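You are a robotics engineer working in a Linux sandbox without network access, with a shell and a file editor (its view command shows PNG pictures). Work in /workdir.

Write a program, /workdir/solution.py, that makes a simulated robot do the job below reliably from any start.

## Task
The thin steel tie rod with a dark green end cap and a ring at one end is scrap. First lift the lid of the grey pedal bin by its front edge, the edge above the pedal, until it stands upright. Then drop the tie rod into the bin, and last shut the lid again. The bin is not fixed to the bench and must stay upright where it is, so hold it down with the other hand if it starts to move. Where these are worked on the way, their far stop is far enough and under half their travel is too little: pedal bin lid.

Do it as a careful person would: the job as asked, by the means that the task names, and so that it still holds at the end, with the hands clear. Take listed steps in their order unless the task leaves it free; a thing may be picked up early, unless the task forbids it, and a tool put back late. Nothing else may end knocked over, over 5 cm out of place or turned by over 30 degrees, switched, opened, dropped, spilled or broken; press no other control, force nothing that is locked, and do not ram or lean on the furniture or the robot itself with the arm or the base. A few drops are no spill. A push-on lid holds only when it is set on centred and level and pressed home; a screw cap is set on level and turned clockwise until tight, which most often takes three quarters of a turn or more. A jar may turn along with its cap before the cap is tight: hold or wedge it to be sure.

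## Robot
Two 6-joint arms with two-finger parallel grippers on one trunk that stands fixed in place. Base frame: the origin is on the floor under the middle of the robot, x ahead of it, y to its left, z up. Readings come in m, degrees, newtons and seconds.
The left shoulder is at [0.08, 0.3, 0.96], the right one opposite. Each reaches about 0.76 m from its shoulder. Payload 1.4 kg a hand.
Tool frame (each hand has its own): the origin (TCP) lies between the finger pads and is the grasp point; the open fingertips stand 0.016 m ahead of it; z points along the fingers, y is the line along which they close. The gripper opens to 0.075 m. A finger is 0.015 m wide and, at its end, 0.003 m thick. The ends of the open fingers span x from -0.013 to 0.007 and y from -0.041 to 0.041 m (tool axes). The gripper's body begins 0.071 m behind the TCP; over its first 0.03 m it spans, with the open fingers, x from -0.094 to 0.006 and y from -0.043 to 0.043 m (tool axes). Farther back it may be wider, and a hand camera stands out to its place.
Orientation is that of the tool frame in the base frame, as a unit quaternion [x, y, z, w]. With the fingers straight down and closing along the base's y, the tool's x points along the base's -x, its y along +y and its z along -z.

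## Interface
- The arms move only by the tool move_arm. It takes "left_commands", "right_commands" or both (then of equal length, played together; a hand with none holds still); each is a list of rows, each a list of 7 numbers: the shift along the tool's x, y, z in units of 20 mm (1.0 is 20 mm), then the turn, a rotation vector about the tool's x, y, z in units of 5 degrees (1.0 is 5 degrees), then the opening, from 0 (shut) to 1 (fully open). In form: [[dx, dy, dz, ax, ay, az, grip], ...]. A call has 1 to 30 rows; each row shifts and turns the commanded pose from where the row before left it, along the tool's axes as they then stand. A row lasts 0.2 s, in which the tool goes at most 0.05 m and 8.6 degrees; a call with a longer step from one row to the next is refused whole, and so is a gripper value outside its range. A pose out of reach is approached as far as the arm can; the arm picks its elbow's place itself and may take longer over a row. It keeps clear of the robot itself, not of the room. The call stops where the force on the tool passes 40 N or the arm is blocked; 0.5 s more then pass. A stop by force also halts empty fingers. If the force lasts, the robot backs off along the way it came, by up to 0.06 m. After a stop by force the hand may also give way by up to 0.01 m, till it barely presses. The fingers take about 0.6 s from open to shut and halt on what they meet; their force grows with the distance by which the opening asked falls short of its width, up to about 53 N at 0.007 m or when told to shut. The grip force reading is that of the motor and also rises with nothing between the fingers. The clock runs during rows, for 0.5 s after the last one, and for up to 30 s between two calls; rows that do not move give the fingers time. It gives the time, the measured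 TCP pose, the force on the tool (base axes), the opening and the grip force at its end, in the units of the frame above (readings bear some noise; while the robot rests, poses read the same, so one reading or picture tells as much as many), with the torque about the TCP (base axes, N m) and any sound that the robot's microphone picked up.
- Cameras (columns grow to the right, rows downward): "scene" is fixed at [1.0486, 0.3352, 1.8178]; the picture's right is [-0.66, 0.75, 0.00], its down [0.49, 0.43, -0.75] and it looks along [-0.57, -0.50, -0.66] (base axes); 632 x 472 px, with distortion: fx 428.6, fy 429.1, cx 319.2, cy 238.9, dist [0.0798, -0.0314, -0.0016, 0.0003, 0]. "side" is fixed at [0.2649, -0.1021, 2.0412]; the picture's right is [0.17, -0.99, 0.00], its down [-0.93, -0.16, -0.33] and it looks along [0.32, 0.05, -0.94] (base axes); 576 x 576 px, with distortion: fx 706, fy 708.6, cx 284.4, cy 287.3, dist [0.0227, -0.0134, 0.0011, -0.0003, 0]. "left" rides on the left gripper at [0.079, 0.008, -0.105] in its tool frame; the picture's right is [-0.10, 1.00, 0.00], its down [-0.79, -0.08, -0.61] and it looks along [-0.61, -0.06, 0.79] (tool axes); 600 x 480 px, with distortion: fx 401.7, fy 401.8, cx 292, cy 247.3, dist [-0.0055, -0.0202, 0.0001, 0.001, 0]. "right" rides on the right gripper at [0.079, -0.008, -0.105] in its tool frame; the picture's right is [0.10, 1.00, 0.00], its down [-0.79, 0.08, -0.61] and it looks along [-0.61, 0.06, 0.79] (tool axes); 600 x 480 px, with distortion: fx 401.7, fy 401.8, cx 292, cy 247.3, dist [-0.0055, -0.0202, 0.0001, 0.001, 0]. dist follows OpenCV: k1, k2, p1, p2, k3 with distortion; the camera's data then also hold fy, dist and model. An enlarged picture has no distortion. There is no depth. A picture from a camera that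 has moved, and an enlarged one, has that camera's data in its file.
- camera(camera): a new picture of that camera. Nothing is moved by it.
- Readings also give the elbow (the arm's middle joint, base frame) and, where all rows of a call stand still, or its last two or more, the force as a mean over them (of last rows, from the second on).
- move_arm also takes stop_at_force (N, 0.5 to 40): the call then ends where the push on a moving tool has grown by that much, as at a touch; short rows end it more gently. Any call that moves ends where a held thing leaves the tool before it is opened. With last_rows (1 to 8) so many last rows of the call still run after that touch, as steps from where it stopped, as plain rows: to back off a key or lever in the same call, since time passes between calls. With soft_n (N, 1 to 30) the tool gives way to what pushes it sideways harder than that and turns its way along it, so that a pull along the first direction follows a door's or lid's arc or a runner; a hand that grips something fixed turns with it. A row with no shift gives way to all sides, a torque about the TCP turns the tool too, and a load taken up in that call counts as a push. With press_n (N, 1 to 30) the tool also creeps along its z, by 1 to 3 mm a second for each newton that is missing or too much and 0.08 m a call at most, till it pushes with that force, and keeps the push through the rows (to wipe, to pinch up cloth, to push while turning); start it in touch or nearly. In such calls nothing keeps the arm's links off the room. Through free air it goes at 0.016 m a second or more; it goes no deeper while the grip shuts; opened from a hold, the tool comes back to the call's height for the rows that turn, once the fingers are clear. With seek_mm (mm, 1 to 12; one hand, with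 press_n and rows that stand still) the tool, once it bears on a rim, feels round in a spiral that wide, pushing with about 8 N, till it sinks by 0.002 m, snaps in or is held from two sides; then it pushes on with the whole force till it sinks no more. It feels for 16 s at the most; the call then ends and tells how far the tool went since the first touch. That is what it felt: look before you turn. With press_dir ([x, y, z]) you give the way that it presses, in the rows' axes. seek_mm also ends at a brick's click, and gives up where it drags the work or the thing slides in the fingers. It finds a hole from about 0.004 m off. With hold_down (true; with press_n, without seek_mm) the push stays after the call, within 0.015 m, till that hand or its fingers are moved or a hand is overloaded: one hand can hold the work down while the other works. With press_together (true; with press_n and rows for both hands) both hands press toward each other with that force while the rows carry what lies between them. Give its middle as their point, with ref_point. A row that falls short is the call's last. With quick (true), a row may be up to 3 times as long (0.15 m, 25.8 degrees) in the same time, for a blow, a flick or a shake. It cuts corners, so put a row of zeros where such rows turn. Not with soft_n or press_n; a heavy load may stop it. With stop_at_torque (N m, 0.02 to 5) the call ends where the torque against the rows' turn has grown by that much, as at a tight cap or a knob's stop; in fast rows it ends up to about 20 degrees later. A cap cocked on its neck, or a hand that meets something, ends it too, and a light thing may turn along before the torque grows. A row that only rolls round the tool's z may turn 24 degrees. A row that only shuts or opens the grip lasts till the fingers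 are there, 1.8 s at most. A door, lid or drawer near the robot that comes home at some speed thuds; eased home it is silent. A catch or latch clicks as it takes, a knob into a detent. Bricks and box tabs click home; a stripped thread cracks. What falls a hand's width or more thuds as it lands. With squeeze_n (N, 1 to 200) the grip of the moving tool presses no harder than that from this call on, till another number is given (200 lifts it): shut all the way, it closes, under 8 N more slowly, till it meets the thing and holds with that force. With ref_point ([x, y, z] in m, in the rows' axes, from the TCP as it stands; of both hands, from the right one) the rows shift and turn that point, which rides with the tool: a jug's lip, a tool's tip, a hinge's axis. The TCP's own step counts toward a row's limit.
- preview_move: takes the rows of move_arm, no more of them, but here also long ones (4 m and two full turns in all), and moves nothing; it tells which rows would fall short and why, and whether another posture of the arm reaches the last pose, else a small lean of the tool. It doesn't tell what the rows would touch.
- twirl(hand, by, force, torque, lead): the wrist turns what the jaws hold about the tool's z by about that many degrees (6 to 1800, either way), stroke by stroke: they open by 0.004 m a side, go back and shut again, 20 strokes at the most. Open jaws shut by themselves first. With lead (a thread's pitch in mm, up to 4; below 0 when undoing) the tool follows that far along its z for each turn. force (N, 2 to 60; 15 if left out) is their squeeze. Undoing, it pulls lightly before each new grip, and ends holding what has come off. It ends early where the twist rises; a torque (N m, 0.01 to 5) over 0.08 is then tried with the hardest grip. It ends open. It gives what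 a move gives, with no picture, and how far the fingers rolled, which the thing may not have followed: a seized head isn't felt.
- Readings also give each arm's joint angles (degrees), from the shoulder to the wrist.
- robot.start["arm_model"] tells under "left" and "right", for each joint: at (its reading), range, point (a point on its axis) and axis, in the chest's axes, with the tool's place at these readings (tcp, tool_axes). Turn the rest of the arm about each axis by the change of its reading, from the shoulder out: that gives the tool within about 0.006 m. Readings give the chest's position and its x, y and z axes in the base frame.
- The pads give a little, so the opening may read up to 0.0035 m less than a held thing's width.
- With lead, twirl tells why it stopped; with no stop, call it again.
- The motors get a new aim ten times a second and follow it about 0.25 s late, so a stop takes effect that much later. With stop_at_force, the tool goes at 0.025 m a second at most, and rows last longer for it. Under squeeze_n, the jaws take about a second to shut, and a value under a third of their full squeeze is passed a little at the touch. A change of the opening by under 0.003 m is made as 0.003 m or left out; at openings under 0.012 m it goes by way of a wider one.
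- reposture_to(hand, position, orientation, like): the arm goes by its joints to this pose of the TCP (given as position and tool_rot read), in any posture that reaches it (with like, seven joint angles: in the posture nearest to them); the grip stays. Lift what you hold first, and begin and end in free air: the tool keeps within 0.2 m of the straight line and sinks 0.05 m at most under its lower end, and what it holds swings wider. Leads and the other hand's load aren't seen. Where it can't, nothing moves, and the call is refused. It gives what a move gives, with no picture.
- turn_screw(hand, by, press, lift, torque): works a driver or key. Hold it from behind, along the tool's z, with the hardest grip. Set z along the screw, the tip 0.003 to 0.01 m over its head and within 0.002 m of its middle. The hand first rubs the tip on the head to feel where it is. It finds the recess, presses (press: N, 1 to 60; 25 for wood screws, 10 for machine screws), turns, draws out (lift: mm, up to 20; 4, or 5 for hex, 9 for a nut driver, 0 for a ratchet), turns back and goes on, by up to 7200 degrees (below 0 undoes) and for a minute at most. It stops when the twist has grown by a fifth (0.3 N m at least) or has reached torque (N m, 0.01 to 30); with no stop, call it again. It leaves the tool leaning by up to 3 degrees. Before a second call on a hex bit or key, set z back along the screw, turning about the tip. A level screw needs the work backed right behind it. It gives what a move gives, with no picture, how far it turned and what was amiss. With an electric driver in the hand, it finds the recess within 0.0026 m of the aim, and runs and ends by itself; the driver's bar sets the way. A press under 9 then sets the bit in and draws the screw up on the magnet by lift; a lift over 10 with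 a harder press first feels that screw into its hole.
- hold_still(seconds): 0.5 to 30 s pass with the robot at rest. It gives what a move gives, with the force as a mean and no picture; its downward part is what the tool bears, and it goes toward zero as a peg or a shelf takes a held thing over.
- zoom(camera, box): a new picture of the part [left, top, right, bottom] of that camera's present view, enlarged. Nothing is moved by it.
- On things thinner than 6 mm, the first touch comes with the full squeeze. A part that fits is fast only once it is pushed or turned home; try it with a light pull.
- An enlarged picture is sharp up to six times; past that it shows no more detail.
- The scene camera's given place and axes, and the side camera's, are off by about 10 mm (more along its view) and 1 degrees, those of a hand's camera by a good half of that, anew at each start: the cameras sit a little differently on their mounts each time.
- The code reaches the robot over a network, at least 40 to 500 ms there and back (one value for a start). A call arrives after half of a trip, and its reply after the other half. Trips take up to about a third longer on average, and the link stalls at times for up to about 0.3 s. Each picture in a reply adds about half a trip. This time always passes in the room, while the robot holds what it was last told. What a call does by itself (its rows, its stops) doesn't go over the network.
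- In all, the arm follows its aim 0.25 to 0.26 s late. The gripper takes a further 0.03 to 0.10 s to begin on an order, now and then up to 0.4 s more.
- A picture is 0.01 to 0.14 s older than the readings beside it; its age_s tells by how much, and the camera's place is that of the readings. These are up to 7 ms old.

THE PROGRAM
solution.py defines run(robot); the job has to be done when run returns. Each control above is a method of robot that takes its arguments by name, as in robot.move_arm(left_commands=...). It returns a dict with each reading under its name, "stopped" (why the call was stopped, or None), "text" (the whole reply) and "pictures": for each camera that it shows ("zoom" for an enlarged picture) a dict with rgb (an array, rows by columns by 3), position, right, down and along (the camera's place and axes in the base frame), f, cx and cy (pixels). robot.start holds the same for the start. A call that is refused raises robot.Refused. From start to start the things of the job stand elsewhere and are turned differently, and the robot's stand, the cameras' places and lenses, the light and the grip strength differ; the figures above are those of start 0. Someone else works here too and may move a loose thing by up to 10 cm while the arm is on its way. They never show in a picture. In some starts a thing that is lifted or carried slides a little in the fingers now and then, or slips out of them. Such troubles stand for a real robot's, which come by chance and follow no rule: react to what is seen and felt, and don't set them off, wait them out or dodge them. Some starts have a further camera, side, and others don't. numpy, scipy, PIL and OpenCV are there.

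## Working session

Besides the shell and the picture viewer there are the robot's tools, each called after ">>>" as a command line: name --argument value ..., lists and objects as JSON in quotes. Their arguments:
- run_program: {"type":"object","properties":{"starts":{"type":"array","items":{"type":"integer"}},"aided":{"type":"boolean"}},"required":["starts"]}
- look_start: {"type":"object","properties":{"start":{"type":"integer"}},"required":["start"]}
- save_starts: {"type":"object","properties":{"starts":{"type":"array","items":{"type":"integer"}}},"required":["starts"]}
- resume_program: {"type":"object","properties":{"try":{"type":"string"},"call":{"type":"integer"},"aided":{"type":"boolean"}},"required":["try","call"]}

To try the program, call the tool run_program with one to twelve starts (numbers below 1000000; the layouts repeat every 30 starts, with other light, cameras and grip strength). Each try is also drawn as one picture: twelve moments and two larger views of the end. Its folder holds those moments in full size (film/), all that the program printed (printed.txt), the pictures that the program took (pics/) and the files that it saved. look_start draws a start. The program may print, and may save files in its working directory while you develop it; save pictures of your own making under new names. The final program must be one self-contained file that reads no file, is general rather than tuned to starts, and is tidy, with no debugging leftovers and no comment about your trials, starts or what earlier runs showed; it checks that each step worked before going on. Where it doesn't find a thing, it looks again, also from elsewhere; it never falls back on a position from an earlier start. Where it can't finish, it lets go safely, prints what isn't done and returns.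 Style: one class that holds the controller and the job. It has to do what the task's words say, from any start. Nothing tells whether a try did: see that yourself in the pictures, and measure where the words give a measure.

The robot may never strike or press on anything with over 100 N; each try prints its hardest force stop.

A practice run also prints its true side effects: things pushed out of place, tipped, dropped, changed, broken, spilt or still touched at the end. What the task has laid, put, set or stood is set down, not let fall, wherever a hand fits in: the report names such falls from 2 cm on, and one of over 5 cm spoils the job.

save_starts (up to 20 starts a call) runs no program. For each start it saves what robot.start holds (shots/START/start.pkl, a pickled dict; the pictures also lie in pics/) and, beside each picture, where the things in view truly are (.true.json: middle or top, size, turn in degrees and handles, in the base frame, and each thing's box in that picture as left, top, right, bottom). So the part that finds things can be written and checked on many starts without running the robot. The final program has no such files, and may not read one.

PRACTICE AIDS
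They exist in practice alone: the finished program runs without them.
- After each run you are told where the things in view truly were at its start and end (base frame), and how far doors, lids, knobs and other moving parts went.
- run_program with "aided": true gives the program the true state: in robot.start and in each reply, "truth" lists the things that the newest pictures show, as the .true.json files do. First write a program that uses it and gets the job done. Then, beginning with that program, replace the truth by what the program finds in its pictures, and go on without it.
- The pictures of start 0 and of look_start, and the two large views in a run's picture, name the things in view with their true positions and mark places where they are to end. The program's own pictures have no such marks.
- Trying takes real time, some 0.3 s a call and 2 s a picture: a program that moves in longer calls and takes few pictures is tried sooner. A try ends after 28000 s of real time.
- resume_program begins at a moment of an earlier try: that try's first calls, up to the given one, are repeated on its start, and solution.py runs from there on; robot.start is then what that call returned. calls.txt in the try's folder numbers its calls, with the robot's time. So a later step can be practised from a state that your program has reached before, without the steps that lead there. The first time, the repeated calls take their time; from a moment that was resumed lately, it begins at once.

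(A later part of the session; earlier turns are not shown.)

```bash
cd /workdir/runs/007_start0; ls; cut -c1-260 log.txt
```

```text
calls.txt
film
film.png
fit_000_spot_bin.jpg
fit_004_measure_bin.jpg
fit_005_sight_tab.jpg
fit_007_sight_tab.jpg
fit_012_sight_tab.jpg
fit_021_measure_bin.jpg
fit_024_measure_bin.jpg
fit_027_measure_bin.jpg
fit_030_measure_bin.jpg
fit_035_spot_rod.jpg
fit_040_look_over.jpg
fit_043_sight_rod.jpg
fit_048_sight_rod.jpg
fit_066_spot_rod.jpg
fit_069_measure_bin.jpg
fit_072_measure_bin.jpg
fit_075_measure_bin.jpg
fit_078_measure_bin.jpg
fit_090_measure_bin.jpg
log.txt
pics
printed.txt
solution.py
   0.0   spot_bin() -> [P[0.6043, -0.2011, 0.7552]h1.2,P[0.6057, -0.2014, 0.7483]h0.1] cpu 13.0 seen all:0.72 band:0.87 body:0.75 foot:0.78 hinge:0.10 lid:0.82 pedal:0.87 skirt:0.50 tab:0.84
   0.0 find_bin() -> None cpu 13.0 bin P[0.6049, -0.2023, 0.7517]h0.6 lid 0.0
   0.0       plan_tab_grip([left,right],[1,-1]) -> [right,1,-3] cpu 0.2
  21.9       travel(right,P[0.4091, -0.1259, 1.1737]h-109.4) -> None cpu 0.4 | tool [ 0.408 -0.13   1.172] F [-2.3 -4.3 -1.7] w 0.0749 err [0. 0. 0.] [0. 0. 0.] q [ 52   0 100  20 158 -62]
  21.9       measure_bin([0]) -> [0.09707,False] cpu 0.5 seen all:0.83 band:0.93 body:0.81 foot:0.93 hinge:0.60 lid:0.86 pedal:0.75 rim:0.97 skirt:0.67 tab:0.94
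  21.9       sight_tab(right,0.02,2.5) -> None cpu 0.7 | tool [ 0.404 -0.133  1.172] F [-2.3 -4.3 -1.7] w 0.0749 err [-4.4 -3.3  0.2] [0.4 0.1 4.2] q [ 52   0 100  20 158 -62] seen all:0.78 band:0.89 body:0.81 lid:0.81 pedal:0.46 rim:0.89 tab:0.49 bin P[0.6049
  25.5       travel(right,P[0.5029, -0.0616, 1.1436]h-97.4) -> None cpu 0.0 | tool [ 0.501 -0.062  1.144] F [-3.3 -3.5 -2.6] w 0.0749 err [0. 0. 0.] [0.4 0.1 4.2] q [ 47  16  94  -5 143 -82]
  25.5       sight_tab(right,0.007,1.5) -> None cpu 0.5 | tool [ 0.499 -0.062  1.142] F [-3.3 -3.5 -2.6] w 0.0749 err [-1.2 -0.  -1.4] [ 0.7 -0.3  4.3] q [ 47  16  94  -5 143 -82] seen all:0.85 band:0.83 body:0.83 lid:0.86 rim:0.92 tab:0.79 bin P[0.6094, -0.19
  25.5       plan_tab_grip([right],[1]) -> [right,1,-3] cpu 0.0
  27.8         shift_to(right,P[0.5299, -0.0634, 1.1036]h-86.4) -> None cpu 0.0 | tool [ 0.532 -0.062  1.108] F [1.3 1.2 2.8] w 0.0749 err [-1.2 -0.  -1.4] [ 0.7 -0.3  4.3] q [ 42  18 109 -36 128 -93]
  28.6         shift_to(right,P[0.5299, -0.0634, 1.1036]h-86.4) -> None cpu 0.0 | tool [ 0.53  -0.064  1.103] F [0.6 1.9 2.4] w 0.0749 err [-1.2 -0.  -1.4] [ 0.7 -0.3  4.3] q [ 42  18 110 -37 128 -93]
  28.6       settle(right,P[0.5299, -0.0634, 1.1036]h-86.4) -> None cpu 0.0 | tool [ 0.53  -0.064  1.103] F [0.6 1.9 2.4] w 0.0749 err [-1.2 -0.  -1.4] [ 0.7 -0.3  4.3] q [ 42  18 110 -37 128 -93]
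  28.6       sight_tab(right,0.004,1.2) -> None cpu 0.5 | tool [ 0.53  -0.066  1.102] F [0.6 1.9 2.4] w 0.0749 err [-1.  -2.6 -2.3] [ 0.9 -0.5  4. ] q [ 42  18 110 -37 128 -93] seen all:0.76 band:0.83 body:0.85 lid:0.54 rim:0.92 tab:0.68 bin P[0.6094, -0.199, 
  30.5         shift_to(right,P[0.5499, -0.0621, 1.1036]h-86.4) -> None cpu 0.0 | tool [ 0.548 -0.064  1.1  ] F [-0.9  1.1  0.6] w 0.0749 err [-1.  -2.6 -2.3] [ 0.9 -0.5  4. ] q [ 40  22 106 -37 127 -93]
  31.3         shift_to(right,P[0.5499, -0.0621, 1.1036]h-86.4) -> None cpu 0.0 | tool [ 0.55  -0.063  1.103] F [-3.7 -2.8 -0.5] w 0.0749 err [-1.  -2.6 -2.3] [ 0.9 -0.5  4. ] q [ 40  22 105 -36 127 -93]
  31.3       settle(right,P[0.5499, -0.0621, 1.1036]h-86.4) -> None cpu 0.0 | tool [ 0.55  -0.063  1.103] F [-3.7 -2.8 -0.5] w 0.0749 err [-1.  -2.6 -2.3] [ 0.9 -0.5  4. ] q [ 40  22 105 -36 127 -93]
  32.5         shift_to(right,P[0.5699, -0.0609, 1.1036]h-86.4) -> None cpu 0.0 | tool [ 0.569 -0.06   1.104] F [-5.2 -2.1  0. ] w 0.0749 err [-1.  -2.6 -2.3] [ 0.9 -0.5  4. ] q [ 39  25 100 -35 126 -93]
  32.5       settle(right,P[0.5699, -0.0609, 1.1036]h-86.4) -> None cpu 0.0 | tool [ 0.569 -0.06   1.104] F [-5.2 -2.1  0. ] w 0.0749 err [-1.  -2.6 -2.3] [ 0.9 -0.5  4. ] q [ 39  25 100 -35 126 -93]
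  38.4       set_opening(right,0) -> None cpu 0.0 | tool [ 0.57  -0.06   1.103] F [-3.2 -2.5 -0.1] w 0.0051 err [-1.  -2.6 -2.3] [ 0.9 -0.5  4. ] q [ 39  25 100 -34 126 -93]
  38.4     take_tab() -> None cpu 3.0 | tool [ 0.568 -0.061  1.104] F [-3.2 -2.5 -0.1] w 0.0051 err [-3.2 -4.1 -1.6] [ 0.9 -0.5  4. ] q [ 39  25 100 -34 126 -93]
  38.4     release_bin() -> None cpu 0.0
  44.0       measure_bin([35,37,39..]) -> [43.3,False] cpu 1.2 seen all:0.81 band:0.60 body:0.75 foot:0.98 hinge:0.70 lid:0.90 rim:0.79 skirt:0.73 tab:0.81
  44.0     swing_lid(45) -> 43.3 cpu 1.2 | tool [ 0.57  -0.139  1.283] F [-4.9  0.1 -4.4] w 0.0051 err [-3.2 -4.1 -1.6] [ 0.9 -0.5  4. ] q [ 29  15  66   8 117 -50]
  44.0     release_bin() -> None cpu 0.0
  48.0       measure_bin([50,52,54..]) -> [59.12,False] cpu 0.7 seen all:0.84 band:0.93 body:0.79 foot:0.85 hinge:0.45 lid:0.83 pedal:0.78 rim:0.92 skirt:0.82 tab:0.91
  48.0     swing_lid(60) -> 59.12 cpu 0.7 | tool [ 0.569 -0.198  1.328] F [-3.4  0.1 -4.2] w 0.0051 err [-3.2 -4.1 -1.6] [ 0.9 -0.5  4. ] q [ 20  15  53  21 109 -35]
  48.0     release_bin() -> None cpu 0.0
  51.7       measure_bin([66,68,70..]) -> [74.91,False] cpu 0.7 seen all:0.83 band:0.92 body:0.79 foot:0.91 hinge:0.34 lid:0.88 pedal:0.74 rim:0.91 skirt:0.81 tab:0.73
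  51.7     swing_lid(76) -> 74.91 cpu 0.7 | tool [ 0.568 -0.266  1.354] F [-6.   0.6 -8.3] w 0.0051 err [-3.2 -4.1 -1.6] [ 0.9 -0.5  4. ] q [  8  17  42  30  98 -19]
  51.7     release_bin() -> None cpu 0.0
  55.1       measure_bin([81.5,83.5,85.5..]) -> [90.73,False] cpu 0.7 seen all:0.80 band:0.92 body:0.77 foot:0.84 hinge:0.49 lid:0.87 pedal:0.76 rim:0.90 skirt:0.81 tab:0.42
  55.1     swing_lid(91.5) -> 90.73 cpu 0.7 | tool [ 0.569 -0.337  1.361] F [-1.9 -0.1  2. ] w 0.0051 err [-3.2 -4.1 -1.6] [ 0.9 -0.5  4. ] q [-5 20 34 34 84 -3]
  55.1     release_bin() -> None cpu 0.0
  55.1   move_lid(91.5) -> 90.73 cpu 6.3
  55.1 open_lid() -> None cpu 6.3
  55.1   spot_rod() -> P[0.5487, 0.0417, 0.7628]h1.1 cpu 1.1 seen all:0.79 cap:0.80 eye:0.77 ring:0.71 shaft:0.85
  55.1     plan_rod_grip(left,P[0.5487, 0.0417, 0.7628]h1.1) -> P[0.0379, 0.002, 0.0055]h-90.0 cpu 0.2 | tool [0.396 0.297 0.885] F [-0.1 -0.1  0.2] w 0.0749 err [0. 0. 0.] [0. 0. 0.] q [ 0 27 93 60 90  0]
  55.1     plan_drop(left,P[0.0379, 0.002, 0.0055]h-90.0) -> P[0.573, -0.1647, 1.1971]h-88.3 cpu 0.3 | tool [0.396 0.297 0.885] F [-0.1 -0.1  0.2] w 0.0749 err [0. 0. 0.] [0. 0. 0.] q [ 0 27 93 60 90  0]
  55.1   choose_rod_hand(P[0.5487, 0.0417, 0.7628]h1.1) -> left cpu 0.6
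  60.1       travel(left,P[0.4566, 0.0924, 0.9054]h-28.8) -> None cpu 0.0 | tool [0.454 0.093 0.908] F [-5.2  2.6 -1. ] w 0.0749 err [0. 0. 0.] [0. 0. 0.] q [28 31 82 47 89 -1]
  60.1     look_over(left,[0.5487,0.04168,0.7628]) -> P[0.5455, 0.0439, 0.7571]h3.5 cpu 0.7 | tool [0.454 0.093 0.908] F [-5.2  2.6 -1. ] w 0.0749 err [0. 0. 0.] [0. 0. 0.] q [28 31 82 47 89 -1] seen all:0.71 cap:0.76 eye:0.56 ring:0.76 shaft:0.72
  60.1     plan_rod_grip(left,P[0.5455, 0.0439, 0.7571]h3.5) -> P[0.0386, 0.0007, 0.0038]h-52.8 cpu 0.2 | tool [0.454 0.093 0.908] F [-5.2  2.6 -1. ] w 0.0749 err [0. 0. 0.] [0. 0. 0.] q [28 31 82 47 89 -1]
  63.7     travel(left,P[0.5629, 0.0554, 0.8164]h-49.3) -> None cpu 0.0 | tool [0.558 0.054 0.821] F [-8.9  3.3  0.3] w 0.0499 err [0. 0. 0.] [0. 0. 0.] q [24 61 50 47 90 28]
  63.7     sight_rod(left) -> None cpu 0.4 | tool [0.558 0.054 0.821] F [-8.9  3.3  0.3] w 0.0499 err [0. 0. 0.] [0. 0. 0.] q [24 61 50 47 90 28] seen all:0.64 cap:0.56 eye:0.68 ring:0.72 shaft:0.63 rod P[0.5543, 0.0424, 0.757]h2.7
  65.8       shift_to(left,P[0.5851, 0.0481, 0.7811]h-50.1) -> None cpu 0.0 | tool [0.588 0.047 0.783] F [-6.9  2.3  0. ] w 0.0499 err [0. 0. 0.] [0. 0. 0.] q [24 76 30 52 90 28]
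  66.6       shift_to(left,P[0.5851, 0.0481, 0.7811]h-50.1) -> None cpu 0.0 | tool [0.587 0.048 0.778] F [ 9.3 -4.3 -0.9] w 0.0499 err [0. 0. 0.] [0. 0. 0.] q [24 75 32 51 90 28]
  67.4       shift_to(left,P[0.5851, 0.0481, 0.7811]h-50.1) -> None cpu 0.0 | tool [0.585 0.049 0.776] F [ 5.  -2.5 -0.4] w 0.0499 err [0. 0. 0.] [0. 0. 0.] q [24 75 32 51 90 28]
  67.4     settle(left,P[0.5851, 0.0481, 0.7811]h-50.1) -> None cpu 0.0 | tool [0.585 0.049 0.776] F [ 5.  -2.5 -0.4] w 0.0499 err [0. 0. 0.] [0. 0. 0.] q [24 75 32 51 90 28]
  67.4     sight_rod(left) -> None cpu 0.4 | tool [0.585 0.049 0.776] F [ 5.  -2.5 -0.4] w 0.0499 err [0. 0. 0.] [0. 0. 0.] q [24 75 32 51 90 28] seen all:0.60 cap:0.40 eye:0.62 ring:0.77 shaft:0.66 rod P[0.5557, 0.0415, 0.7606]h2.5
  68.7       shift_to(left,P[0.59, 0.0457, 0.7755]h-50.2) -> None cpu 0.0 | tool [0.589 0.047 0.784] F [-5.   1.9  0.4] w 0.0499 err [0. 0. 0.] [0. 0. 0.] q [24 76 29 52 90 28]
  69.5       shift_to(left,P[0.59, 0.0457, 0.7755]h-50.2) -> None cpu 0.0 | tool [0.59  0.046 0.779] F [-2.8  0.3  1.7] w 0.0499 err [0. 0. 0.] [0. 0. 0.] q [24 76 29 52 90 28]
  70.3       shift_to(left,P[0.59, 0.0457, 0.7755]h-50.2) -> None cpu 0.0 | tool [0.59  0.046 0.773] F [-6.2  2.6  1.5] w 0.0499 err [0. 0. 0.] [0. 0. 0.] q [24 78 27 52 90 28]
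  70.3     settle(left,P[0.59, 0.0457, 0.7755]h-50.2) -> None cpu 0.0 | tool [0.59  0.046 0.773] F [-6.2  2.6  1.5] w 0.0499 err [0. 0. 0.] [0. 0. 0.] q [24 78 27 52 90 28]
  71.3     shift_to(left,P[0.5942, 0.0439, 0.7644]h-50.2,0.005) -> None cpu 0.0 | tool [0.591 0.045 0.771] F [-5.9  2.4  3. ] w 0.0499 err [0. 0. 0.] [0. 0. 0.] q [24 77 29 51 90 28]
  72.5     set_opening(left,0) -> None cpu 0.0 | tool [0.592 0.044 0.769] F [-1.   0.2  2.6] w 0.0027 err [0. 0. 0.] [0. 0. 0.] q [24 77 29 50 90 28]
  74.3   pick_rod(left) -> None cpu 1.9 | tool [0.585 0.047 0.817] F [-3.4  0.5 -2.2] w 0.0027 err [0. 0. 0.] [0. 0. 0.] q [24 72 29 56 90 28]
  74.3     plan_drop(left,P[0.0386, 0.0007, 0.0038]h-52.8) -> P[0.573, -0.1647, 1.1971]h-88.3 cpu 0.3 | tool [0.585 0.047 0.817] F [-3.4  0.5 -2.2] w 0.0027 err [0. 0. 0.] [0. 0. 0.] q [24 72 29 56 90 28]
  78.2     travel(left,P[0.5847, 0.0472, 1.1971]h-26.6) -> None cpu 0.1 | tool [0.588 0.048 1.189] F [ 5.8 -2.3  3.5] w 0.0027 err [0. 0. 0.] [0. 0. 0.] q [25 22 65 14 89  0]
  81.4     travel(left,P[0.573, -0.1647, 1.1971]h-88.3) -> None cpu 0.1 | tool [ 0.572 -0.163  1.198] F [-9.3  8.4 -5.2] w 0.0027 err [0. 0. 0.] [0. 0. 0.] q [38 49 31 10 85 45]
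  82.2     shift_to(left,P[0.573, -0.1647, 1.1971]h-88.3) -> None cpu 0.0 | tool [ 0.574 -0.165  1.198] F [-7.   5.7 -3.9] w 0.0027 err [0. 0. 0.] [0. 0. 0.] q [38 51 29 11 85 45]
  83.2     set_opening(left,0.05) -> None cpu 0.0 | tool [ 0.574 -0.165  1.201] F [-3.9  3.4 -2.6] w 0.0499 err [0. 0. 0.] [0. 0. 0.] q [38 51 29 11 85 45]
  85.8     set_opening(left,0) -> None cpu 0.0 | tool [ 0.573 -0.165  1.2  ] F [-1.2  1.4 -0.7] w 0.0000 err [0. 0. 0.] [0. 0. 0.] q [38 50 29 10 85 45]
  85.8   drop_rod() -> None cpu 0.6 heard thud | tool [ 0.573 -0.165  1.2  ] F [-1.2  1.4 -0.7] w 0.0000 err [0. 0. 0.] [0. 0. 0.] q [38 50 29 10 85 45]
  92.3       travel(left,P[0.3962, 0.2977, 0.8847]h143.1) -> None cpu 0.3 | tool [0.397 0.297 0.887] F [-0.6 -1.   0.6] w 0.0749 err [0. 0. 0.] [0. 0. 0.] q [ 0 26 94 59 90  0]
  92.3     go_home(left) -> None cpu 0.3 | tool [0.397 0.297 0.887] F [-0.6 -1.   0.6] w 0.0749 err [0. 0. 0.] [0. 0. 0.] q [ 0 26 94 59 90  0]
  92.3   withdraw() -> None cpu 0.3
  92.3   spot_rod() -> None cpu 2.0 seen all:0.55 cap:0.48 eye:0.38 ring:0.47 shaft:0.77
  92.3 discard_rod() -> None cpu 6.5
  92.3     release_bin() -> None cpu 0.0
  97.6       measure_bin([66,68,70..]) -> [75.97,False] cpu 0.6 seen all:0.82 band:0.92 body:0.79 foot:0.80 hinge:0.52 lid:0.88 pedal:0.77 rim:0.91 skirt:0.81 tab:0.68
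  97.6     swing_lid(76) -> 75.97 cpu 0.6 | tool [ 0.57  -0.27   1.355] F [ 1.9 -0.8  3.9] w 0.0051 err [-3.2 -4.1 -1.6] [ 0.9 -0.5  4. ] q [  7  18  39  32  96 -18]
  97.6     release_bin() -> None cpu 0.0
 101.1       measure_bin([50,52,54..]) -> [59.31,False] cpu 0.6 seen all:0.84 band:0.94 body:0.80 foot:0.81 hinge:0.58 lid:0.83 pedal:0.77 rim:0.91 skirt:0.82 tab:0.91
 101.1     swing_lid(60) -> 59.31 cpu 0.6 | tool [ 0.57  -0.198  1.328] F [-2.  -2.  -0.3] w 0.0051 err [-3.2 -4.1 -1.6] [ 0.9 -0.5  4. ] q [ 20  15  52  22 108 -34]
 101.1     release_bin() -> None cpu 0.0
 104.4       measure_bin([35,37,39..]) -> [45.71,False] cpu 1.1 seen all:0.82 band:0.74 body:0.77 foot:0.92 lid:0.86 pedal:0.76 rim:0.78 skirt:0.84 tab:0.83
 104.4     swing_lid(45) -> 45.71 cpu 1.1 | tool [ 0.569 -0.146  1.291] F [2.4 1.1 5.4] w 0.0051 err [-3.2 -4.1 -1.6] [ 0.9 -0.5  4. ] q [ 28  15  65  10 116 -49]
 104.4     release_bin() -> None cpu 0.0
 111.6       measure_bin([0,0,0..]) -> [0.07254,False] cpu 0.5 seen all:0.82 band:0.92 body:0.80 foot:0.87 hinge:0.58 lid:0.87 pedal:0.71 rim:0.98 skirt:0.73 tab:0.85
 111.6     swing_lid(-1.5) -> 0.07254 cpu 0.6 | tool [ 0.569 -0.062  1.103] F [-1.   0.9  2.6] w 0.0051 err [-3.2 -4.1 -1.6] [ 0.9 -0.5  4. ] q [ 39  25 100 -35 126 -94]
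 111.6     release_bin() -> None cpu 0.0
 111.6   move_lid(-1.5) -> 0.07254 cpu 2.9
 111.6     release_bin() -> None cpu 0.0
 113.4     set_opening(right,0.075) -> None cpu 0.0 | tool [ 0.569 -0.062  1.103] F [-0.5  0.6  2.1] w 0.0749 err [-3.2 -4.1 -1.6] [ 0.9 -0.5  4. ] q [ 39  25 100 -35 126 -94]
 115.0   release_lid() -> None cpu 0.0
 116.1       travel(left,P[0.3962, 0.2977, 0.8847]h143.1) -> None cpu 0.0 | tool [0.397 0.298 0.887] F [-0.7 -0.6 -0.4] w 0.0749 err [0. 0. 0.] [0. 0. 0.] q [ 0 26 94 60 90  0]
 116.1     go_home(left) -> None cpu 0.0 | tool [0.397 0.298 0.887] F [-0.7 -0.6 -0.4] w 0.0749 err [0. 0. 0.] [0. 0. 0.] q [ 0 26 94 60 90  0]
 128.8       travel(right,P[0.3064, -0.2972, 0.8843]h136.4) -> None cpu 0.7 | tool [ 0.306 -0.297  0.885] F [-5.4  0.3 -2.1] w 0.0749 err [0. 0. 0.] [0. 0. 0.] q [  1   8 118  53  90  -1]
 128.8     go_home(right) -> None cpu 0.7 | tool [ 0.306 -0.297  0.885] F [-5.4  0.3 -2.1] w 0.0749 err [0. 0. 0.] [0. 0. 0.] q [  1   8 118  53  90  -1]
 128.8   withdraw() -> None cpu 0.8
 128.8     measure_bin([0,2,4..]) -> [0.1122,False] cpu 0.9 seen all:0.83 band:0.94 body:0.79 foot:0.88 hinge:0.60 lid:0.85 pedal:0.71 rim:0.98 skirt:0.80 tab:0.90
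 128.8   survey_bin() -> None cpu 1.0 bin P[0.6094, -0.199, 0.7516]h0.6 lid 0.0
 128.8 shut_lid() -> None cpu 4.6
```

View /workdir/runs/007_start0/film.png

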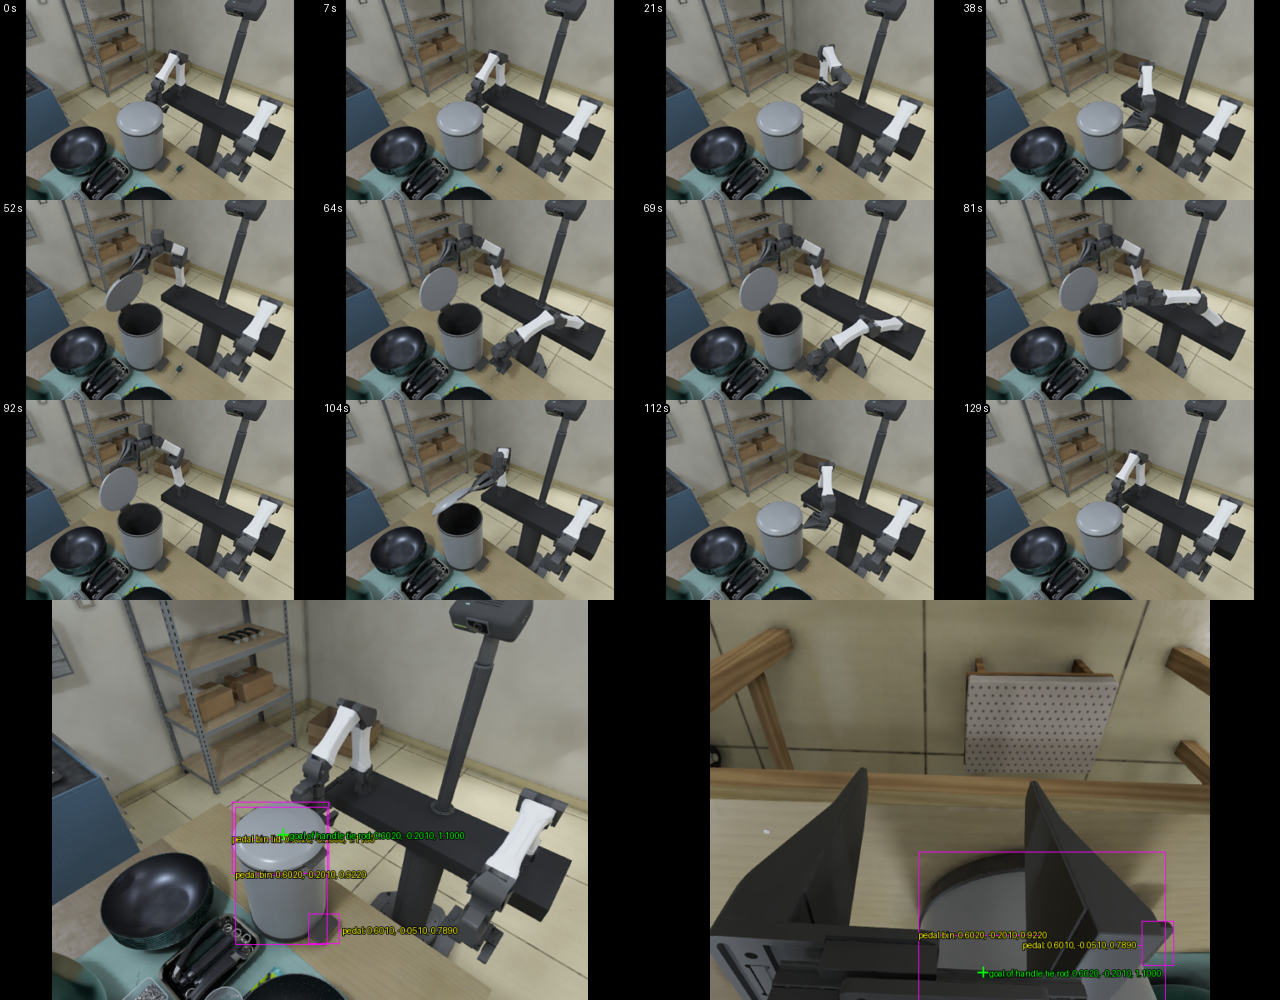

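>>> run_program --starts '[20,21,22,23,24,25,26,27]'

```text
start 20: the program ran to its end; ended at 33 s after 14 calls; force stops 0; side effects: none; picture: runs/008_start20/film.png
truly, at the start (base frame, m): pedal bin lid middle [0.6, -0.149, 1.113], turned to -0.0 degrees (shut 0.0, open 94.0); handle tie rod middle [0.572, 0.093, 0.764], turned -90.0 degrees; pedal bin middle [0.6, -0.15, 0.922], turned -180.0 degrees; tie rod end cap middle [0.545, 0.093, 0.764], slid to 0.0002 (shut 0.0, open 0.08); pedal middle [0.6, 0.0, 0.789], turned to -0.0 degrees (shut 0.0, open 6.0); eye bolt middle [0.789, -0.238, 0.77], turned -90.0 degrees; eye bolt middle [0.788, -0.188, 0.796], turned -90.0 degrees; eye bolt middle [0.78, -0.155, 0.791], turned -90.0 degrees; eye bolt middle [0.807, -0.205, 0.77], turned -90.0 degrees; wok handle middle [0.822, 0.38, 0.811], turned -74.0 degrees; eye bolt middle [0.801, -0.138, 0.77], turned -90.0 degrees
truly, at the end (base frame, m): pedal bin lid middle [0.6, -0.149, 1.113], turned to -0.0 degrees (shut 0.0, open 94.0); handle tie rod middle [0.572, 0.093, 0.764], turned -90.0 degrees; pedal bin middle [0.6, -0.15, 0.922], turned -180.0 degrees; tie rod end cap middle [0.545, 0.093, 0.764], slid to 0.0002 (shut 0.0, open 0.08); pedal middle [0.6, 0.0, 0.789], turned to -0.0 degrees (shut 0.0, open 6.0); wok handle middle [0.822, 0.38, 0.811], turned -74.0 degrees; eye bolt middle [0.789, -0.238, 0.77], turned -90.0 degrees; eye bolt middle [0.788, -0.188, 0.796], turned -90.0 degrees
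truly, parts that move: pedal bin lid turns from 0 (shut) to 94 (open) degrees: -0 at the start, -0 to -0 on the way, -0 at the end; tie rod end cap slides from 0 (shut) to 80 (open) mm: 0.2 at the start, 0.2 to 0.2 on the way, 0.2 at the end; pedal turns from 0 (shut) to 6 (open) degrees: -0 at the start, -0 to -0 on the way, -0 at the end
open_lid: the right hand has no clear way
open_lid: the right hand has no clear way
open_lid: the right hand has no clear way
open_lid: the right hand has no clear way
open_lid: the right hand has no clear way
open_lid: the right hand has no clear way
Not done: lift the lid; drop the tie rod into the bin

start 21: the program ran to its end; ended at 34 s after 14 calls; force stops 0; side effects: none; picture: runs/008_start21/film.png
truly, at the start (base frame, m): pedal bin lid middle [0.6, -0.149, 1.113], turned to -0.0 degrees (shut 0.0, open 94.0); handle tie rod middle [0.572, 0.093, 0.764], turned -90.0 degrees; pedal bin middle [0.6, -0.15, 0.922], turned -180.0 degrees; tie rod end cap middle [0.545, 0.093, 0.764], slid to 0.0002 (shut 0.0, open 0.08); pedal middle [0.6, 0.0, 0.789], turned to -0.0 degrees (shut 0.0, open 6.0); eye bolt middle [0.789, -0.238, 0.77], turned -90.0 degrees; eye bolt middle [0.788, -0.188, 0.796], turned -90.0 degrees; eye bolt middle [0.78, -0.155, 0.791], turned -90.0 degrees; eye bolt middle [0.807, -0.205, 0.77], turned -90.0 degrees; wok handle middle [0.822, 0.38, 0.811], turned -74.0 degrees; eye bolt middle [0.801, -0.138, 0.77], turned -90.0 degrees
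truly, at the end (base frame, m): pedal bin lid middle [0.6, -0.149, 1.113], turned to -0.0 degrees (shut 0.0, open 94.0); handle tie rod middle [0.572, 0.093, 0.764], turned -90.0 degrees; pedal bin middle [0.6, -0.15, 0.922], turned -180.0 degrees; tie rod end cap middle [0.545, 0.093, 0.764], slid to 0.0002 (shut 0.0, open 0.08); pedal middle [0.6, 0.0, 0.789], turned to -0.0 degrees (shut 0.0, open 6.0); wok handle middle [0.822, 0.38, 0.811], turned -74.0 degrees; eye bolt middle [0.789, -0.238, 0.77], turned -90.0 degrees; eye bolt middle [0.788, -0.188, 0.796], turned -90.0 degrees
truly, parts that move: pedal bin lid turns from 0 (shut) to 94 (open) degrees: -0 at the start, -0 to -0 on the way, -0 at the end; tie rod end cap slides from 0 (shut) to 80 (open) mm: 0.2 at the start, 0.2 to 0.2 on the way, 0.2 at the end; pedal turns from 0 (shut) to 6 (open) degrees: -0 at the start, -0 to -0 on the way, -0 at the end
open_lid: the right hand has no clear way
open_lid: the right hand has no clear way
open_lid: the right hand has no clear way
open_lid: the right hand has no clear way
open_lid: the right hand has no clear way
open_lid: the right hand has no clear way
Not done: lift the lid; drop the tie rod into the bin

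start 22: the program ran to its end; ended at 32 s after 14 calls; force stops 0; side effects: none; picture: runs/008_start22/film.png
truly, at the start (base frame, m): pedal bin lid middle [0.6, -0.149, 1.113], turned to -0.0 degrees (shut 0.0, open 94.0); handle tie rod middle [0.572, 0.093, 0.764], turned -90.0 degrees; pedal bin middle [0.6, -0.15, 0.922], turned -180.0 degrees; tie rod end cap middle [0.545, 0.093, 0.764], slid to 0.0002 (shut 0.0, open 0.08); pedal middle [0.6, 0.0, 0.789], turned to -0.0 degrees (shut 0.0, open 6.0); eye bolt middle [0.789, -0.238, 0.77], turned -90.0 degrees; eye bolt middle [0.788, -0.188, 0.796], turned -90.0 degrees; eye bolt middle [0.78, -0.155, 0.791], turned -90.0 degrees; eye bolt middle [0.807, -0.205, 0.77], turned -90.0 degrees; wok handle middle [0.822, 0.38, 0.811], turned -74.0 degrees; eye bolt middle [0.801, -0.138, 0.77], turned -90.0 degrees
truly, at the end (base frame, m): pedal bin lid middle [0.6, -0.149, 1.113], turned to -0.0 degrees (shut 0.0, open 94.0); handle tie rod middle [0.572, 0.093, 0.764], turned -90.0 degrees; pedal bin middle [0.6, -0.15, 0.922], turned -180.0 degrees; tie rod end cap middle [0.545, 0.093, 0.764], slid to 0.0002 (shut 0.0, open 0.08); pedal middle [0.6, 0.0, 0.789], turned to -0.0 degrees (shut 0.0, open 6.0); wok handle middle [0.822, 0.38, 0.811], turned -74.0 degrees; eye bolt middle [0.789, -0.238, 0.77], turned -90.0 degrees
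truly, parts that move: pedal bin lid turns from 0 (shut) to 94 (open) degrees: -0 at the start, -0 to -0 on the way, -0 at the end; tie rod end cap slides from 0 (shut) to 80 (open) mm: 0.2 at the start, 0.2 to 0.2 on the way, 0.2 at the end; pedal turns from 0 (shut) to 6 (open) degrees: -0 at the start, -0 to -0 on the way, -0 at the end
open_lid: the right hand has no clear way
open_lid: the right hand has no clear way
open_lid: the right hand has no clear way
open_lid: the right hand has no clear way
open_lid: the right hand has no clear way
open_lid: the right hand has no clear way
Not done: lift the lid; drop the tie rod into the bin

start 23: the program ran to its end; ended at 209 s after 119 calls; force stops 0; side effects: none; picture: runs/008_start23/film.png
truly, at the start (base frame, m): pedal bin lid middle [0.6, -0.149, 1.113], turned to -0.0 degrees (shut 0.0, open 94.0); handle tie rod middle [0.572, 0.093, 0.764], turned -90.0 degrees; pedal bin middle [0.6, -0.15, 0.922], turned -180.0 degrees; tie rod end cap middle [0.545, 0.093, 0.764], slid to 0.0002 (shut 0.0, open 0.08); pedal middle [0.6, 0.0, 0.789], turned to -0.0 degrees (shut 0.0, open 6.0); wok handle middle [0.822, 0.38, 0.811], turned -74.0 degrees
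truly, at the end (base frame, m): pedal bin lid middle [0.601, -0.15, 1.113], turned to -0.0 degrees (shut 0.0, open 94.0); handle tie rod middle [0.572, 0.093, 0.764], turned -90.0 degrees; pedal bin middle [0.601, -0.151, 0.922], turned -179.0 degrees; tie rod end cap middle [0.545, 0.093, 0.764], slid to 0.0002 (shut 0.0, open 0.08); pedal middle [0.599, -0.001, 0.789], turned to -0.0 degrees (shut 0.0, open 6.0); eye bolt middle [0.78, -0.155, 0.791], turned -90.0 degrees; wok handle middle [0.822, 0.38, 0.811], turned -74.0 degrees; eye bolt middle [0.801, -0.138, 0.77], turned -90.0 degrees
truly, parts that move: pedal bin lid turns from 0 (shut) to 94 (open) degrees: -0 at the start, -0 to 91.1 on the way, -0 at the end; tie rod end cap slides from 0 (shut) to 80 (open) mm: 0.2 at the start, 0.2 to 0.2 on the way, 0.2 at the end; pedal turns from 0 (shut) to 6 (open) degrees: -0 at the start, -0 to -0 on the way, -0 at the end
discard_rod: the rod isn't where it was
discard_rod: the rod isn't where it was
discard_rod: the rod isn't where it was
discard_rod: the rod isn't where it was
discard_rod: the rod isn't where it was
discard_rod: the rod isn't where it was
shut_lid: the right hand has no clear way
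shut_lid: the right hand has no clear way
shut_lid: the right hand has no clear way
shut_lid: the right hand has no clear way
shut_lid: the right hand has no clear way
shut_lid: the right hand has no clear way
withdraw: the right hand has no clear way
withdraw: the right hand has no clear way
withdraw: the right hand has no clear way
withdraw: the right hand has no clear way
withdraw: the right hand has no clear way
withdraw: the right hand has no clear way
Not done: drop the tie rod into the bin; shut the lid

start 24: the program ran to its end; ended at 36 s after 14 calls; force stops 0; side effects: none; picture: runs/008_start24/film.png
truly, at the start (base frame, m): pedal bin lid middle [0.6, -0.149, 1.113], turned to -0.0 degrees (shut 0.0, open 94.0); handle tie rod middle [0.572, 0.093, 0.764], turned -90.0 degrees; pedal bin middle [0.6, -0.15, 0.922], turned -180.0 degrees; tie rod end cap middle [0.545, 0.093, 0.764], slid to 0.0002 (shut 0.0, open 0.08); pedal middle [0.6, 0.0, 0.789], turned to -0.0 degrees (shut 0.0, open 6.0); eye bolt middle [0.788, -0.188, 0.796], turned -90.0 degrees; eye bolt middle [0.78, -0.155, 0.791], turned -90.0 degrees; eye bolt middle [0.807, -0.205, 0.77], turned -90.0 degrees; wok handle middle [0.822, 0.38, 0.811], turned -74.0 degrees; eye bolt middle [0.801, -0.138, 0.77], turned -90.0 degrees
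truly, at the end (base frame, m): pedal bin lid middle [0.6, -0.149, 1.113], turned to -0.0 degrees (shut 0.0, open 94.0); handle tie rod middle [0.572, 0.093, 0.764], turned -90.0 degrees; pedal bin middle [0.6, -0.15, 0.922], turned -180.0 degrees; tie rod end cap middle [0.545, 0.093, 0.764], slid to 0.0002 (shut 0.0, open 0.08); pedal middle [0.6, 0.0, 0.789], turned to -0.0 degrees (shut 0.0, open 6.0); wok handle middle [0.822, 0.38, 0.811], turned -74.0 degrees; eye bolt middle [0.788, -0.188, 0.796], turned -90.0 degrees
truly, parts that move: pedal bin lid turns from 0 (shut) to 94 (open) degrees: -0 at the start, -0 to -0 on the way, -0 at the end; tie rod end cap slides from 0 (shut) to 80 (open) mm: 0.2 at the start, 0.2 to 0.2 on the way, 0.2 at the end; pedal turns from 0 (shut) to 6 (open) degrees: -0 at the start, -0 to -0 on the way, -0 at the end
open_lid: the right hand has no clear way
open_lid: the right hand has no clear way
open_lid: the right hand has no clear way
open_lid: the right hand has no clear way
open_lid: the right hand has no clear way
open_lid: the right hand has no clear way
Not done: lift the lid; drop the tie rod into the bin

start 25: the program ran to its end; ended at 190 s after 111 calls; force stops 0; side effects: none; picture: runs/008_start25/film.png
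truly, at the start (base frame, m): pedal bin lid middle [0.6, -0.149, 1.113], turned to -0.0 degrees (shut 0.0, open 94.0); handle tie rod middle [0.572, 0.093, 0.764], turned -90.0 degrees; pedal bin middle [0.6, -0.15, 0.922], turned -180.0 degrees; tie rod end cap middle [0.545, 0.093, 0.764], slid to 0.0002 (shut 0.0, open 0.08); pedal middle [0.6, 0.0, 0.789], turned to -0.0 degrees (shut 0.0, open 6.0); eye bolt middle [0.789, -0.238, 0.77], turned -90.0 degrees; eye bolt middle [0.788, -0.188, 0.796], turned -90.0 degrees; eye bolt middle [0.78, -0.155, 0.791], turned -90.0 degrees; wok handle middle [0.822, 0.38, 0.811], turned -74.0 degrees; eye bolt middle [0.801, -0.138, 0.77], turned -90.0 degrees
truly, at the end (base frame, m): pedal bin lid middle [0.602, -0.151, 1.113], turned to -0.0 degrees (shut 0.0, open 94.0); handle tie rod middle [0.572, 0.093, 0.764], turned -90.0 degrees; pedal bin middle [0.602, -0.152, 0.922], turned -179.0 degrees; tie rod end cap middle [0.545, 0.093, 0.764], slid to 0.0002 (shut 0.0, open 0.08); pedal middle [0.599, -0.002, 0.789], turned to -0.0 degrees (shut 0.0, open 6.0); eye bolt middle [0.78, -0.155, 0.791], turned -90.0 degrees; wok handle middle [0.822, 0.38, 0.811], turned -74.0 degrees; eye bolt middle [0.788, -0.188, 0.796], turned -90.0 degrees; eye bolt middle [0.801, -0.138, 0.77], turned -90.0 degrees
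truly, parts that move: pedal bin lid turns from 0 (shut) to 94 (open) degrees: -0 at the start, -0 to 91 on the way, -0 at the end; tie rod end cap slides from 0 (shut) to 80 (open) mm: 0.2 at the start, 0.2 to 0.2 on the way, 0.2 at the end; pedal turns from 0 (shut) to 6 (open) degrees: -0 at the start, -0 to -0 on the way, -0 at the end
discard_rod: the rod isn't where it was
discard_rod: the rod isn't where it was
discard_rod: the rod isn't where it was
discard_rod: the rod isn't where it was
discard_rod: the rod isn't where it was
discard_rod: the rod isn't where it was
shut_lid: the right hand has no clear way
shut_lid: the right hand has no clear way
shut_lid: the right hand has no clear way
shut_lid: the right hand has no clear way
shut_lid: the right hand has no clear way
shut_lid: the right hand has no clear way
withdraw: the right hand has no clear way
withdraw: the right hand has no clear way
withdraw: the right hand has no clear way
withdraw: the right hand has no clear way
withdraw: the right hand has no clear way
withdraw: the right hand has no clear way
Not done: drop the tie rod into the bin; shut the lid

start 26: the program ran to its end; ended at 161 s after 82 calls; force stops 0; side effects: none; picture: runs/008_start26/film.png
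truly, at the start (base frame, m): pedal bin lid middle [0.6, -0.149, 1.113], turned to -0.0 degrees (shut 0.0, open 94.0); handle tie rod middle [0.572, 0.093, 0.764], turned -90.0 degrees; pedal bin middle [0.6, -0.15, 0.922], turned -180.0 degrees; tie rod end cap middle [0.545, 0.093, 0.764], slid to 0.0002 (shut 0.0, open 0.08); pedal middle [0.6, 0.0, 0.789], turned to -0.0 degrees (shut 0.0, open 6.0); eye bolt middle [0.789, -0.238, 0.77], turned -90.0 degrees; eye bolt middle [0.788, -0.188, 0.796], turned -90.0 degrees; eye bolt middle [0.78, -0.155, 0.791], turned -90.0 degrees; eye bolt middle [0.807, -0.205, 0.77], turned -90.0 degrees; wok handle middle [0.822, 0.38, 0.811], turned -74.0 degrees; eye bolt middle [0.801, -0.138, 0.77], turned -90.0 degrees
truly, at the end (base frame, m): pedal bin lid middle [0.601, -0.151, 1.113], turned to -0.0 degrees (shut 0.0, open 94.0); handle tie rod middle [0.622, -0.115, 0.788], turned 122.0 degrees; pedal bin middle [0.601, -0.152, 0.922], turned -179.0 degrees; pedal middle [0.6, -0.002, 0.789], turned to -0.0 degrees (shut 0.0, open 6.0); tie rod end cap middle [0.609, -0.124, 0.788], slid to 0.0111 (shut 0.0, open 0.08); eye bolt middle [0.78, -0.155, 0.791], turned -90.0 degrees; eye bolt middle [0.788, -0.188, 0.796], turned -90.0 degrees; nut middle [0.828, 0.295, 0.815], turned 16.0 degrees; wok handle middle [0.822, 0.38, 0.811], turned -74.0 degrees; eye bolt middle [0.801, -0.138, 0.77], turned -90.0 degrees
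truly, parts that move: pedal bin lid turns from 0 (shut) to 94 (open) degrees: -0 at the start, -0 to 90.5 on the way, -0 at the end; tie rod end cap slides from 0 (shut) to 80 (open) mm: 0.2 at the start, -0 to 11.3 on the way, 11.1 at the end; pedal turns from 0 (shut) to 6 (open) degrees: -0 at the start, -0 to -0 on the way, -0 at the end
shut_lid: the right hand has no clear way
shut_lid: the right hand has no clear way
shut_lid: the right hand has no clear way
shut_lid: the right hand has no clear way
shut_lid: the right hand has no clear way
shut_lid: the right hand has no clear way
withdraw: the right hand has no clear way
withdraw: the right hand has no clear way
withdraw: the right hand has no clear way
withdraw: the right hand has no clear way
withdraw: the right hand has no clear way
withdraw: the right hand has no clear way
Not done: shut the lid

start 27: the program ran to its end; ended at 41 s after 14 calls; force stops 0; side effects: none; picture: runs/008_start27/film.png
truly, at the start (base frame, m): pedal bin lid middle [0.6, -0.149, 1.113], turned to -0.0 degrees (shut 0.0, open 94.0); handle tie rod middle [0.572, 0.093, 0.764], turned -90.0 degrees; pedal bin middle [0.6, -0.15, 0.922], turned -180.0 degrees; tie rod end cap middle [0.545, 0.093, 0.764], slid to 0.0002 (shut 0.0, open 0.08); pedal middle [0.6, 0.0, 0.789], turned to -0.0 degrees (shut 0.0, open 6.0); eye bolt middle [0.789, -0.238, 0.77], turned -90.0 degrees; eye bolt middle [0.788, -0.188, 0.796], turned -90.0 degrees; eye bolt middle [0.78, -0.155, 0.791], turned -90.0 degrees; wok handle middle [0.822, 0.38, 0.811], turned -74.0 degrees; eye bolt middle [0.801, -0.138, 0.77], turned -90.0 degrees
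truly, at the end (base frame, m): pedal bin lid middle [0.6, -0.149, 1.113], turned to -0.0 degrees (shut 0.0, open 94.0); handle tie rod middle [0.572, 0.093, 0.764], turned -90.0 degrees; pedal bin middle [0.6, -0.15, 0.922], turned -180.0 degrees; tie rod end cap middle [0.545, 0.093, 0.764], slid to 0.0002 (shut 0.0, open 0.08); pedal middle [0.6, 0.0, 0.789], turned to -0.0 degrees (shut 0.0, open 6.0); wok handle middle [0.822, 0.38, 0.811], turned -74.0 degrees; eye bolt middle [0.789, -0.238, 0.77], turned -90.0 degrees
truly, parts that move: pedal bin lid turns from 0 (shut) to 94 (open) degrees: -0 at the start, -0 to -0 on the way, -0 at the end; tie rod end cap slides from 0 (shut) to 80 (open) mm: 0.2 at the start, 0.2 to 0.2 on the way, 0.2 at the end; pedal turns from 0 (shut) to 6 (open) degrees: -0 at the start, -0 to -0 on the way, -0 at the end
open_lid: the right hand has no clear way
open_lid: the right hand has no clear way
open_lid: the right hand has no clear way
open_lid: the right hand has no clear way
open_lid: the right hand has no clear way
open_lid: the right hand has no clear way
Not done: lift the lid; drop the tie rod into the bin
```

```bash
cd /workdir/runs; head -5 008_start20/log.txt | cut -c1-300; echo; grep -n -E "sight_rod|look_over|travel\(left" 008_start23/log.txt | head -8| cut -c1-330; echo; grep -n -E "sight_rod|look_over|travel\(left" 008_start25/log.txt | head -6| cut -c1-330; echo; grep -n -E "travel\(right" 008_start2[356]/log.txt | cut -c1-250 | awk 'NR%7==1'; ls 008_start23 | head -30
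```

```text
   0.0   spot_bin() -> [P[0.6055, -0.1435, 0.7437]h-0.3,P[0.6033, -0.1521, 0.7503]h0.2] cpu 11.8 seen all:0.74 band:0.76 body:0.81 foot:0.69 hinge:0.02 lid:0.89 pedal:0.69 skirt:0.96 tab:0.67
   0.0 find_bin() -> None cpu 11.8 bin P[0.605, -0.1475, 0.747]h-0.0 lid 0.0
   0.0       plan_tab_grip([left,right],[1,-1]) -> [right,1,0] cpu 0.2
   0.0       travel(right,P[0.41, -0.069, 1.169]h-110.0) -> !! RuntimeError the right hand has no clear way cpu 1.7 | tool [ 0.396 -0.298  0.884] F [-0.3  0.2  0.1] w 0.0750 err [0. 0. 0.] [0. 0. 0.] q [ 0 27 93 60 90  0]
   0.0     take_tab() -> !! RuntimeError the right hand has no clear way cpu 1.9

40:  60.5       travel(left,P[0.4561, 0.1325, 0.8991]h-24.0) -> None cpu 0.0 | tool [0.453 0.135 0.901] F [-2.4  1.8 -0.6] w 0.0749 err [0. 0. 0.] [0. 0. 0.] q [23 27 89 44 90 -1]
41:  60.5     look_over(left,[0.5522,0.08977,0.7564]) -> P[0.553, 0.0836, 0.7537]h-1.0 cpu 0.8 | tool [0.453 0.135 0.901] F [-2.4  1.8 -0.6] w 0.0749 err [0. 0. 0.] [0. 0. 0.] q [23 27 89 44 90 -1] seen all:0.76 cap:0.81 eye:0.64 ring:0.79 shaft:0.78
43:  63.9     travel(left,P[0.5707, 0.1046, 0.8122]h-91.0) -> None cpu 0.0 | tool [0.567 0.105 0.816] F [-10.2   2.5   0.3] w 0.0499 err [0. 0. 0.] [0. 0. 0.] q [16 55 64 36 77 20]
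44:  63.9     sight_rod(left) -> None cpu 0.4 | tool [0.567 0.105 0.816] F [-10.2   2.5   0.3] w 0.0499 err [0. 0. 0.] [0. 0. 0.] q [16 55 64 36 77 20] seen all:0.55 cap:0.32 eye:0.67 ring:0.66 shaft:0.68 rod P[0.5599, 0.0894, 0.7523]h-0.8
49:  67.8     sight_rod(left) -> !! RuntimeError the rod isn't where it was cpu 0.4 | tool [0.592 0.098 0.776] F [12.  -3.6  0.4] w 0.0499 err [0. 0. 0.] [0. 0. 0.] q [16 65 54 35 77 21] seen all:0.52 cap:0.25 eye:0.65 ring:0.81 shaft:0.57 rod P[0.5599, 0.0894, 0.7523]h-0.8
52:  73.9     travel(left,P[0.3969, 0.2967, 0.8849]h180.0) -> None cpu 0.1 | tool [0.398 0.294 0.882] F [-1.7 -1.1 -0.1] w 0.0749 err [0. 0. 0.] [0. 0. 0.] q [ 1 27 93 60 89  0]
59:  78.0       travel(left,P[0.4561, 0.1325, 0.899]h-24.0) -> None cpu 0.0 | tool [0.453 0.135 0.9  ] F [-1.1  1.5 -1.3] w 0.0749 err [0. 0. 0.] [0. 0. 0.] q [23 27 89 45 89 -1]
60:  78.0     look_over(left,[0.5522,0.08978,0.7564]) -> P[0.5527, 0.0837, 0.7535]h-1.1 cpu 0.8 | tool [0.453 0.135 0.9  ] F [-1.1  1.5 -1.3] w 0.0749 err [0. 0. 0.] [0. 0. 0.] q [23 27 89 45 89 -1] seen all:0.78 cap:0.82 eye:0.62 ring:0.86 shaft:0.80

40:  60.8       travel(left,P[0.4575, 0.1346, 0.9003]h-23.7) -> None cpu 0.0 | tool [0.455 0.138 0.902] F [-4.6  2.6 -0.7] w 0.0750 err [0. 0. 0.] [0. 0. 0.] q [22 27 88 45 89 -1]
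41:  60.8     look_over(left,[0.5538,0.09247,0.7576]) -> P[0.5617, 0.0819, 0.7554]h-0.0 cpu 0.7 | tool [0.455 0.138 0.902] F [-4.6  2.6 -0.7] w 0.0750 err [0. 0. 0.] [0. 0. 0.] q [22 27 88 45 89 -1] seen all:0.74 cap:0.79 eye:0.57 ring:0.79 shaft:0.77
43:  64.1     travel(left,P[0.579, 0.1032, 0.8139]h-90.0) -> None cpu 0.0 | tool [0.579 0.103 0.82 ] F [-3.9  1.1  0.6] w 0.0501 err [0. 0. 0.] [0. 0. 0.] q [16 58 58 39 78 22]
44:  64.1     sight_rod(left) -> None cpu 0.4 | tool [0.579 0.103 0.82 ] F [-3.9  1.1  0.6] w 0.0501 err [0. 0. 0.] [0. 0. 0.] q [16 58 58 39 78 22] seen all:0.58 cap:0.47 eye:0.38 ring:0.87 shaft:0.61 rod P[0.5567, 0.0897, 0.7582]h-0.3
49:  67.7     sight_rod(left) -> !! RuntimeError the rod isn't where it was cpu 0.4 | tool [0.589 0.098 0.783] F [ 2.2 -1.   0.2] w 0.0501 err [0. 0. 0.] [0. 0. 0.] q [16 64 55 36 78 22] seen all:0.52 cap:0.25 eye:0.49 ring:0.80 shaft:0.58 rod P[0.5567, 0.0897, 0.7582]h-0.3
52:  73.7     travel(left,P[0.3972, 0.2981, 0.8846]h-126.9) -> None cpu 0.0 | tool [0.398 0.297 0.881] F [-2.5 -0.8 -1. ] w 0.0750 err [0. 0. 0.] [0. 0. 0.] q [ 0 27 94 59 89  0]

008_start23/log.txt:4:  20.7       travel(right,P[0.4074, -0.0872, 1.1774]h-110.3) -> None cpu 1.0 | tool [ 0.407 -0.089  1.177] F [-0.9 -8.4 -4.8] w 0.0749 err [0. 0. 0.] [0. 0. 0.] q [ 56   9  87  31 162 -54]
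008_start23/log.txt:228: 195.3       travel(right,P[0.3558, -0.2983, 0.8844]h-36.9) -> !! RuntimeError the right hand has no clear way cpu 1.1 | tool [ 0.526 -0.01   1.082] F [ 1.8  2.1 -1.2] w 0.0749 err [0. 0. 0.] [0. 0. 0.] q [ 48  27 100 -33 137 
008_start25/log.txt:4:  21.9       travel(right,P[0.4152, -0.0907, 1.163]h-109.7) -> None cpu 1.1 | tool [ 0.415 -0.092  1.162] F [-0.5  0.   0.9] w 0.0750 err [0. 0. 0.] [0. 0. 0.] q [ 55   8  93  22 161 -58]
008_start25/log.txt:218: 177.3       travel(right,P[0.3562, -0.2992, 0.8843]h0.0) -> !! RuntimeError the right hand has no clear way cpu 1.1 | tool [ 0.52  -0.013  1.08 ] F [ 2.2  2.3 -0.3] w 0.0747 err [0. 0. 0.] [0. 0. 0.] q [ 48  25 103 -35 135 -8
008_start26/log.txt:4:  21.6       travel(right,P[0.4101, -0.0786, 1.1715]h-109.7) -> None cpu 1.0 | tool [ 0.41  -0.081  1.171] F [-1.8 -1.8 -0.5] w 0.0750 err [0. 0. 0.] [0. 0. 0.] q [ 56  11  87  29 162 -54]
008_start26/log.txt:152: 146.5       travel(right,P[0.3566, -0.2987, 0.884]h-90.0) -> !! RuntimeError the right hand has no clear way cpu 1.3 | tool [ 0.52  -0.012  1.085] F [ 2.8  2.2 -0.9] w 0.0748 err [0. 0. 0.] [0. 0. 0.] q [ 48  26 102 -36 137 -
calls.txt
film
film.png
fit_000_spot_bin.jpg
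fit_004_measure_bin.jpg
fit_005_sight_tab.jpg
fit_007_sight_tab.jpg
fit_012_sight_tab.jpg
fit_021_measure_bin.jpg
fit_024_measure_bin.jpg
fit_027_measure_bin.jpg
fit_030_measure_bin.jpg
fit_035_spot_rod.jpg
fit_040_look_over.jpg
fit_043_sight_rod.jpg
fit_048_sight_rod.jpg
fit_054_spot_rod.jpg
fit_059_look_over.jpg
fit_062_sight_rod.jpg
fit_065_sight_rod.jpg
fit_071_spot_rod.jpg
fit_076_look_over.jpg
fit_079_sight_rod.jpg
fit_084_sight_rod.jpg
fit_090_spot_rod.jpg
fit_095_look_over.jpg
fit_098_sight_rod.jpg
fit_102_sight_rod.jpg
fit_108_spot_rod.jpg
fit_113_look_over.jpg
```

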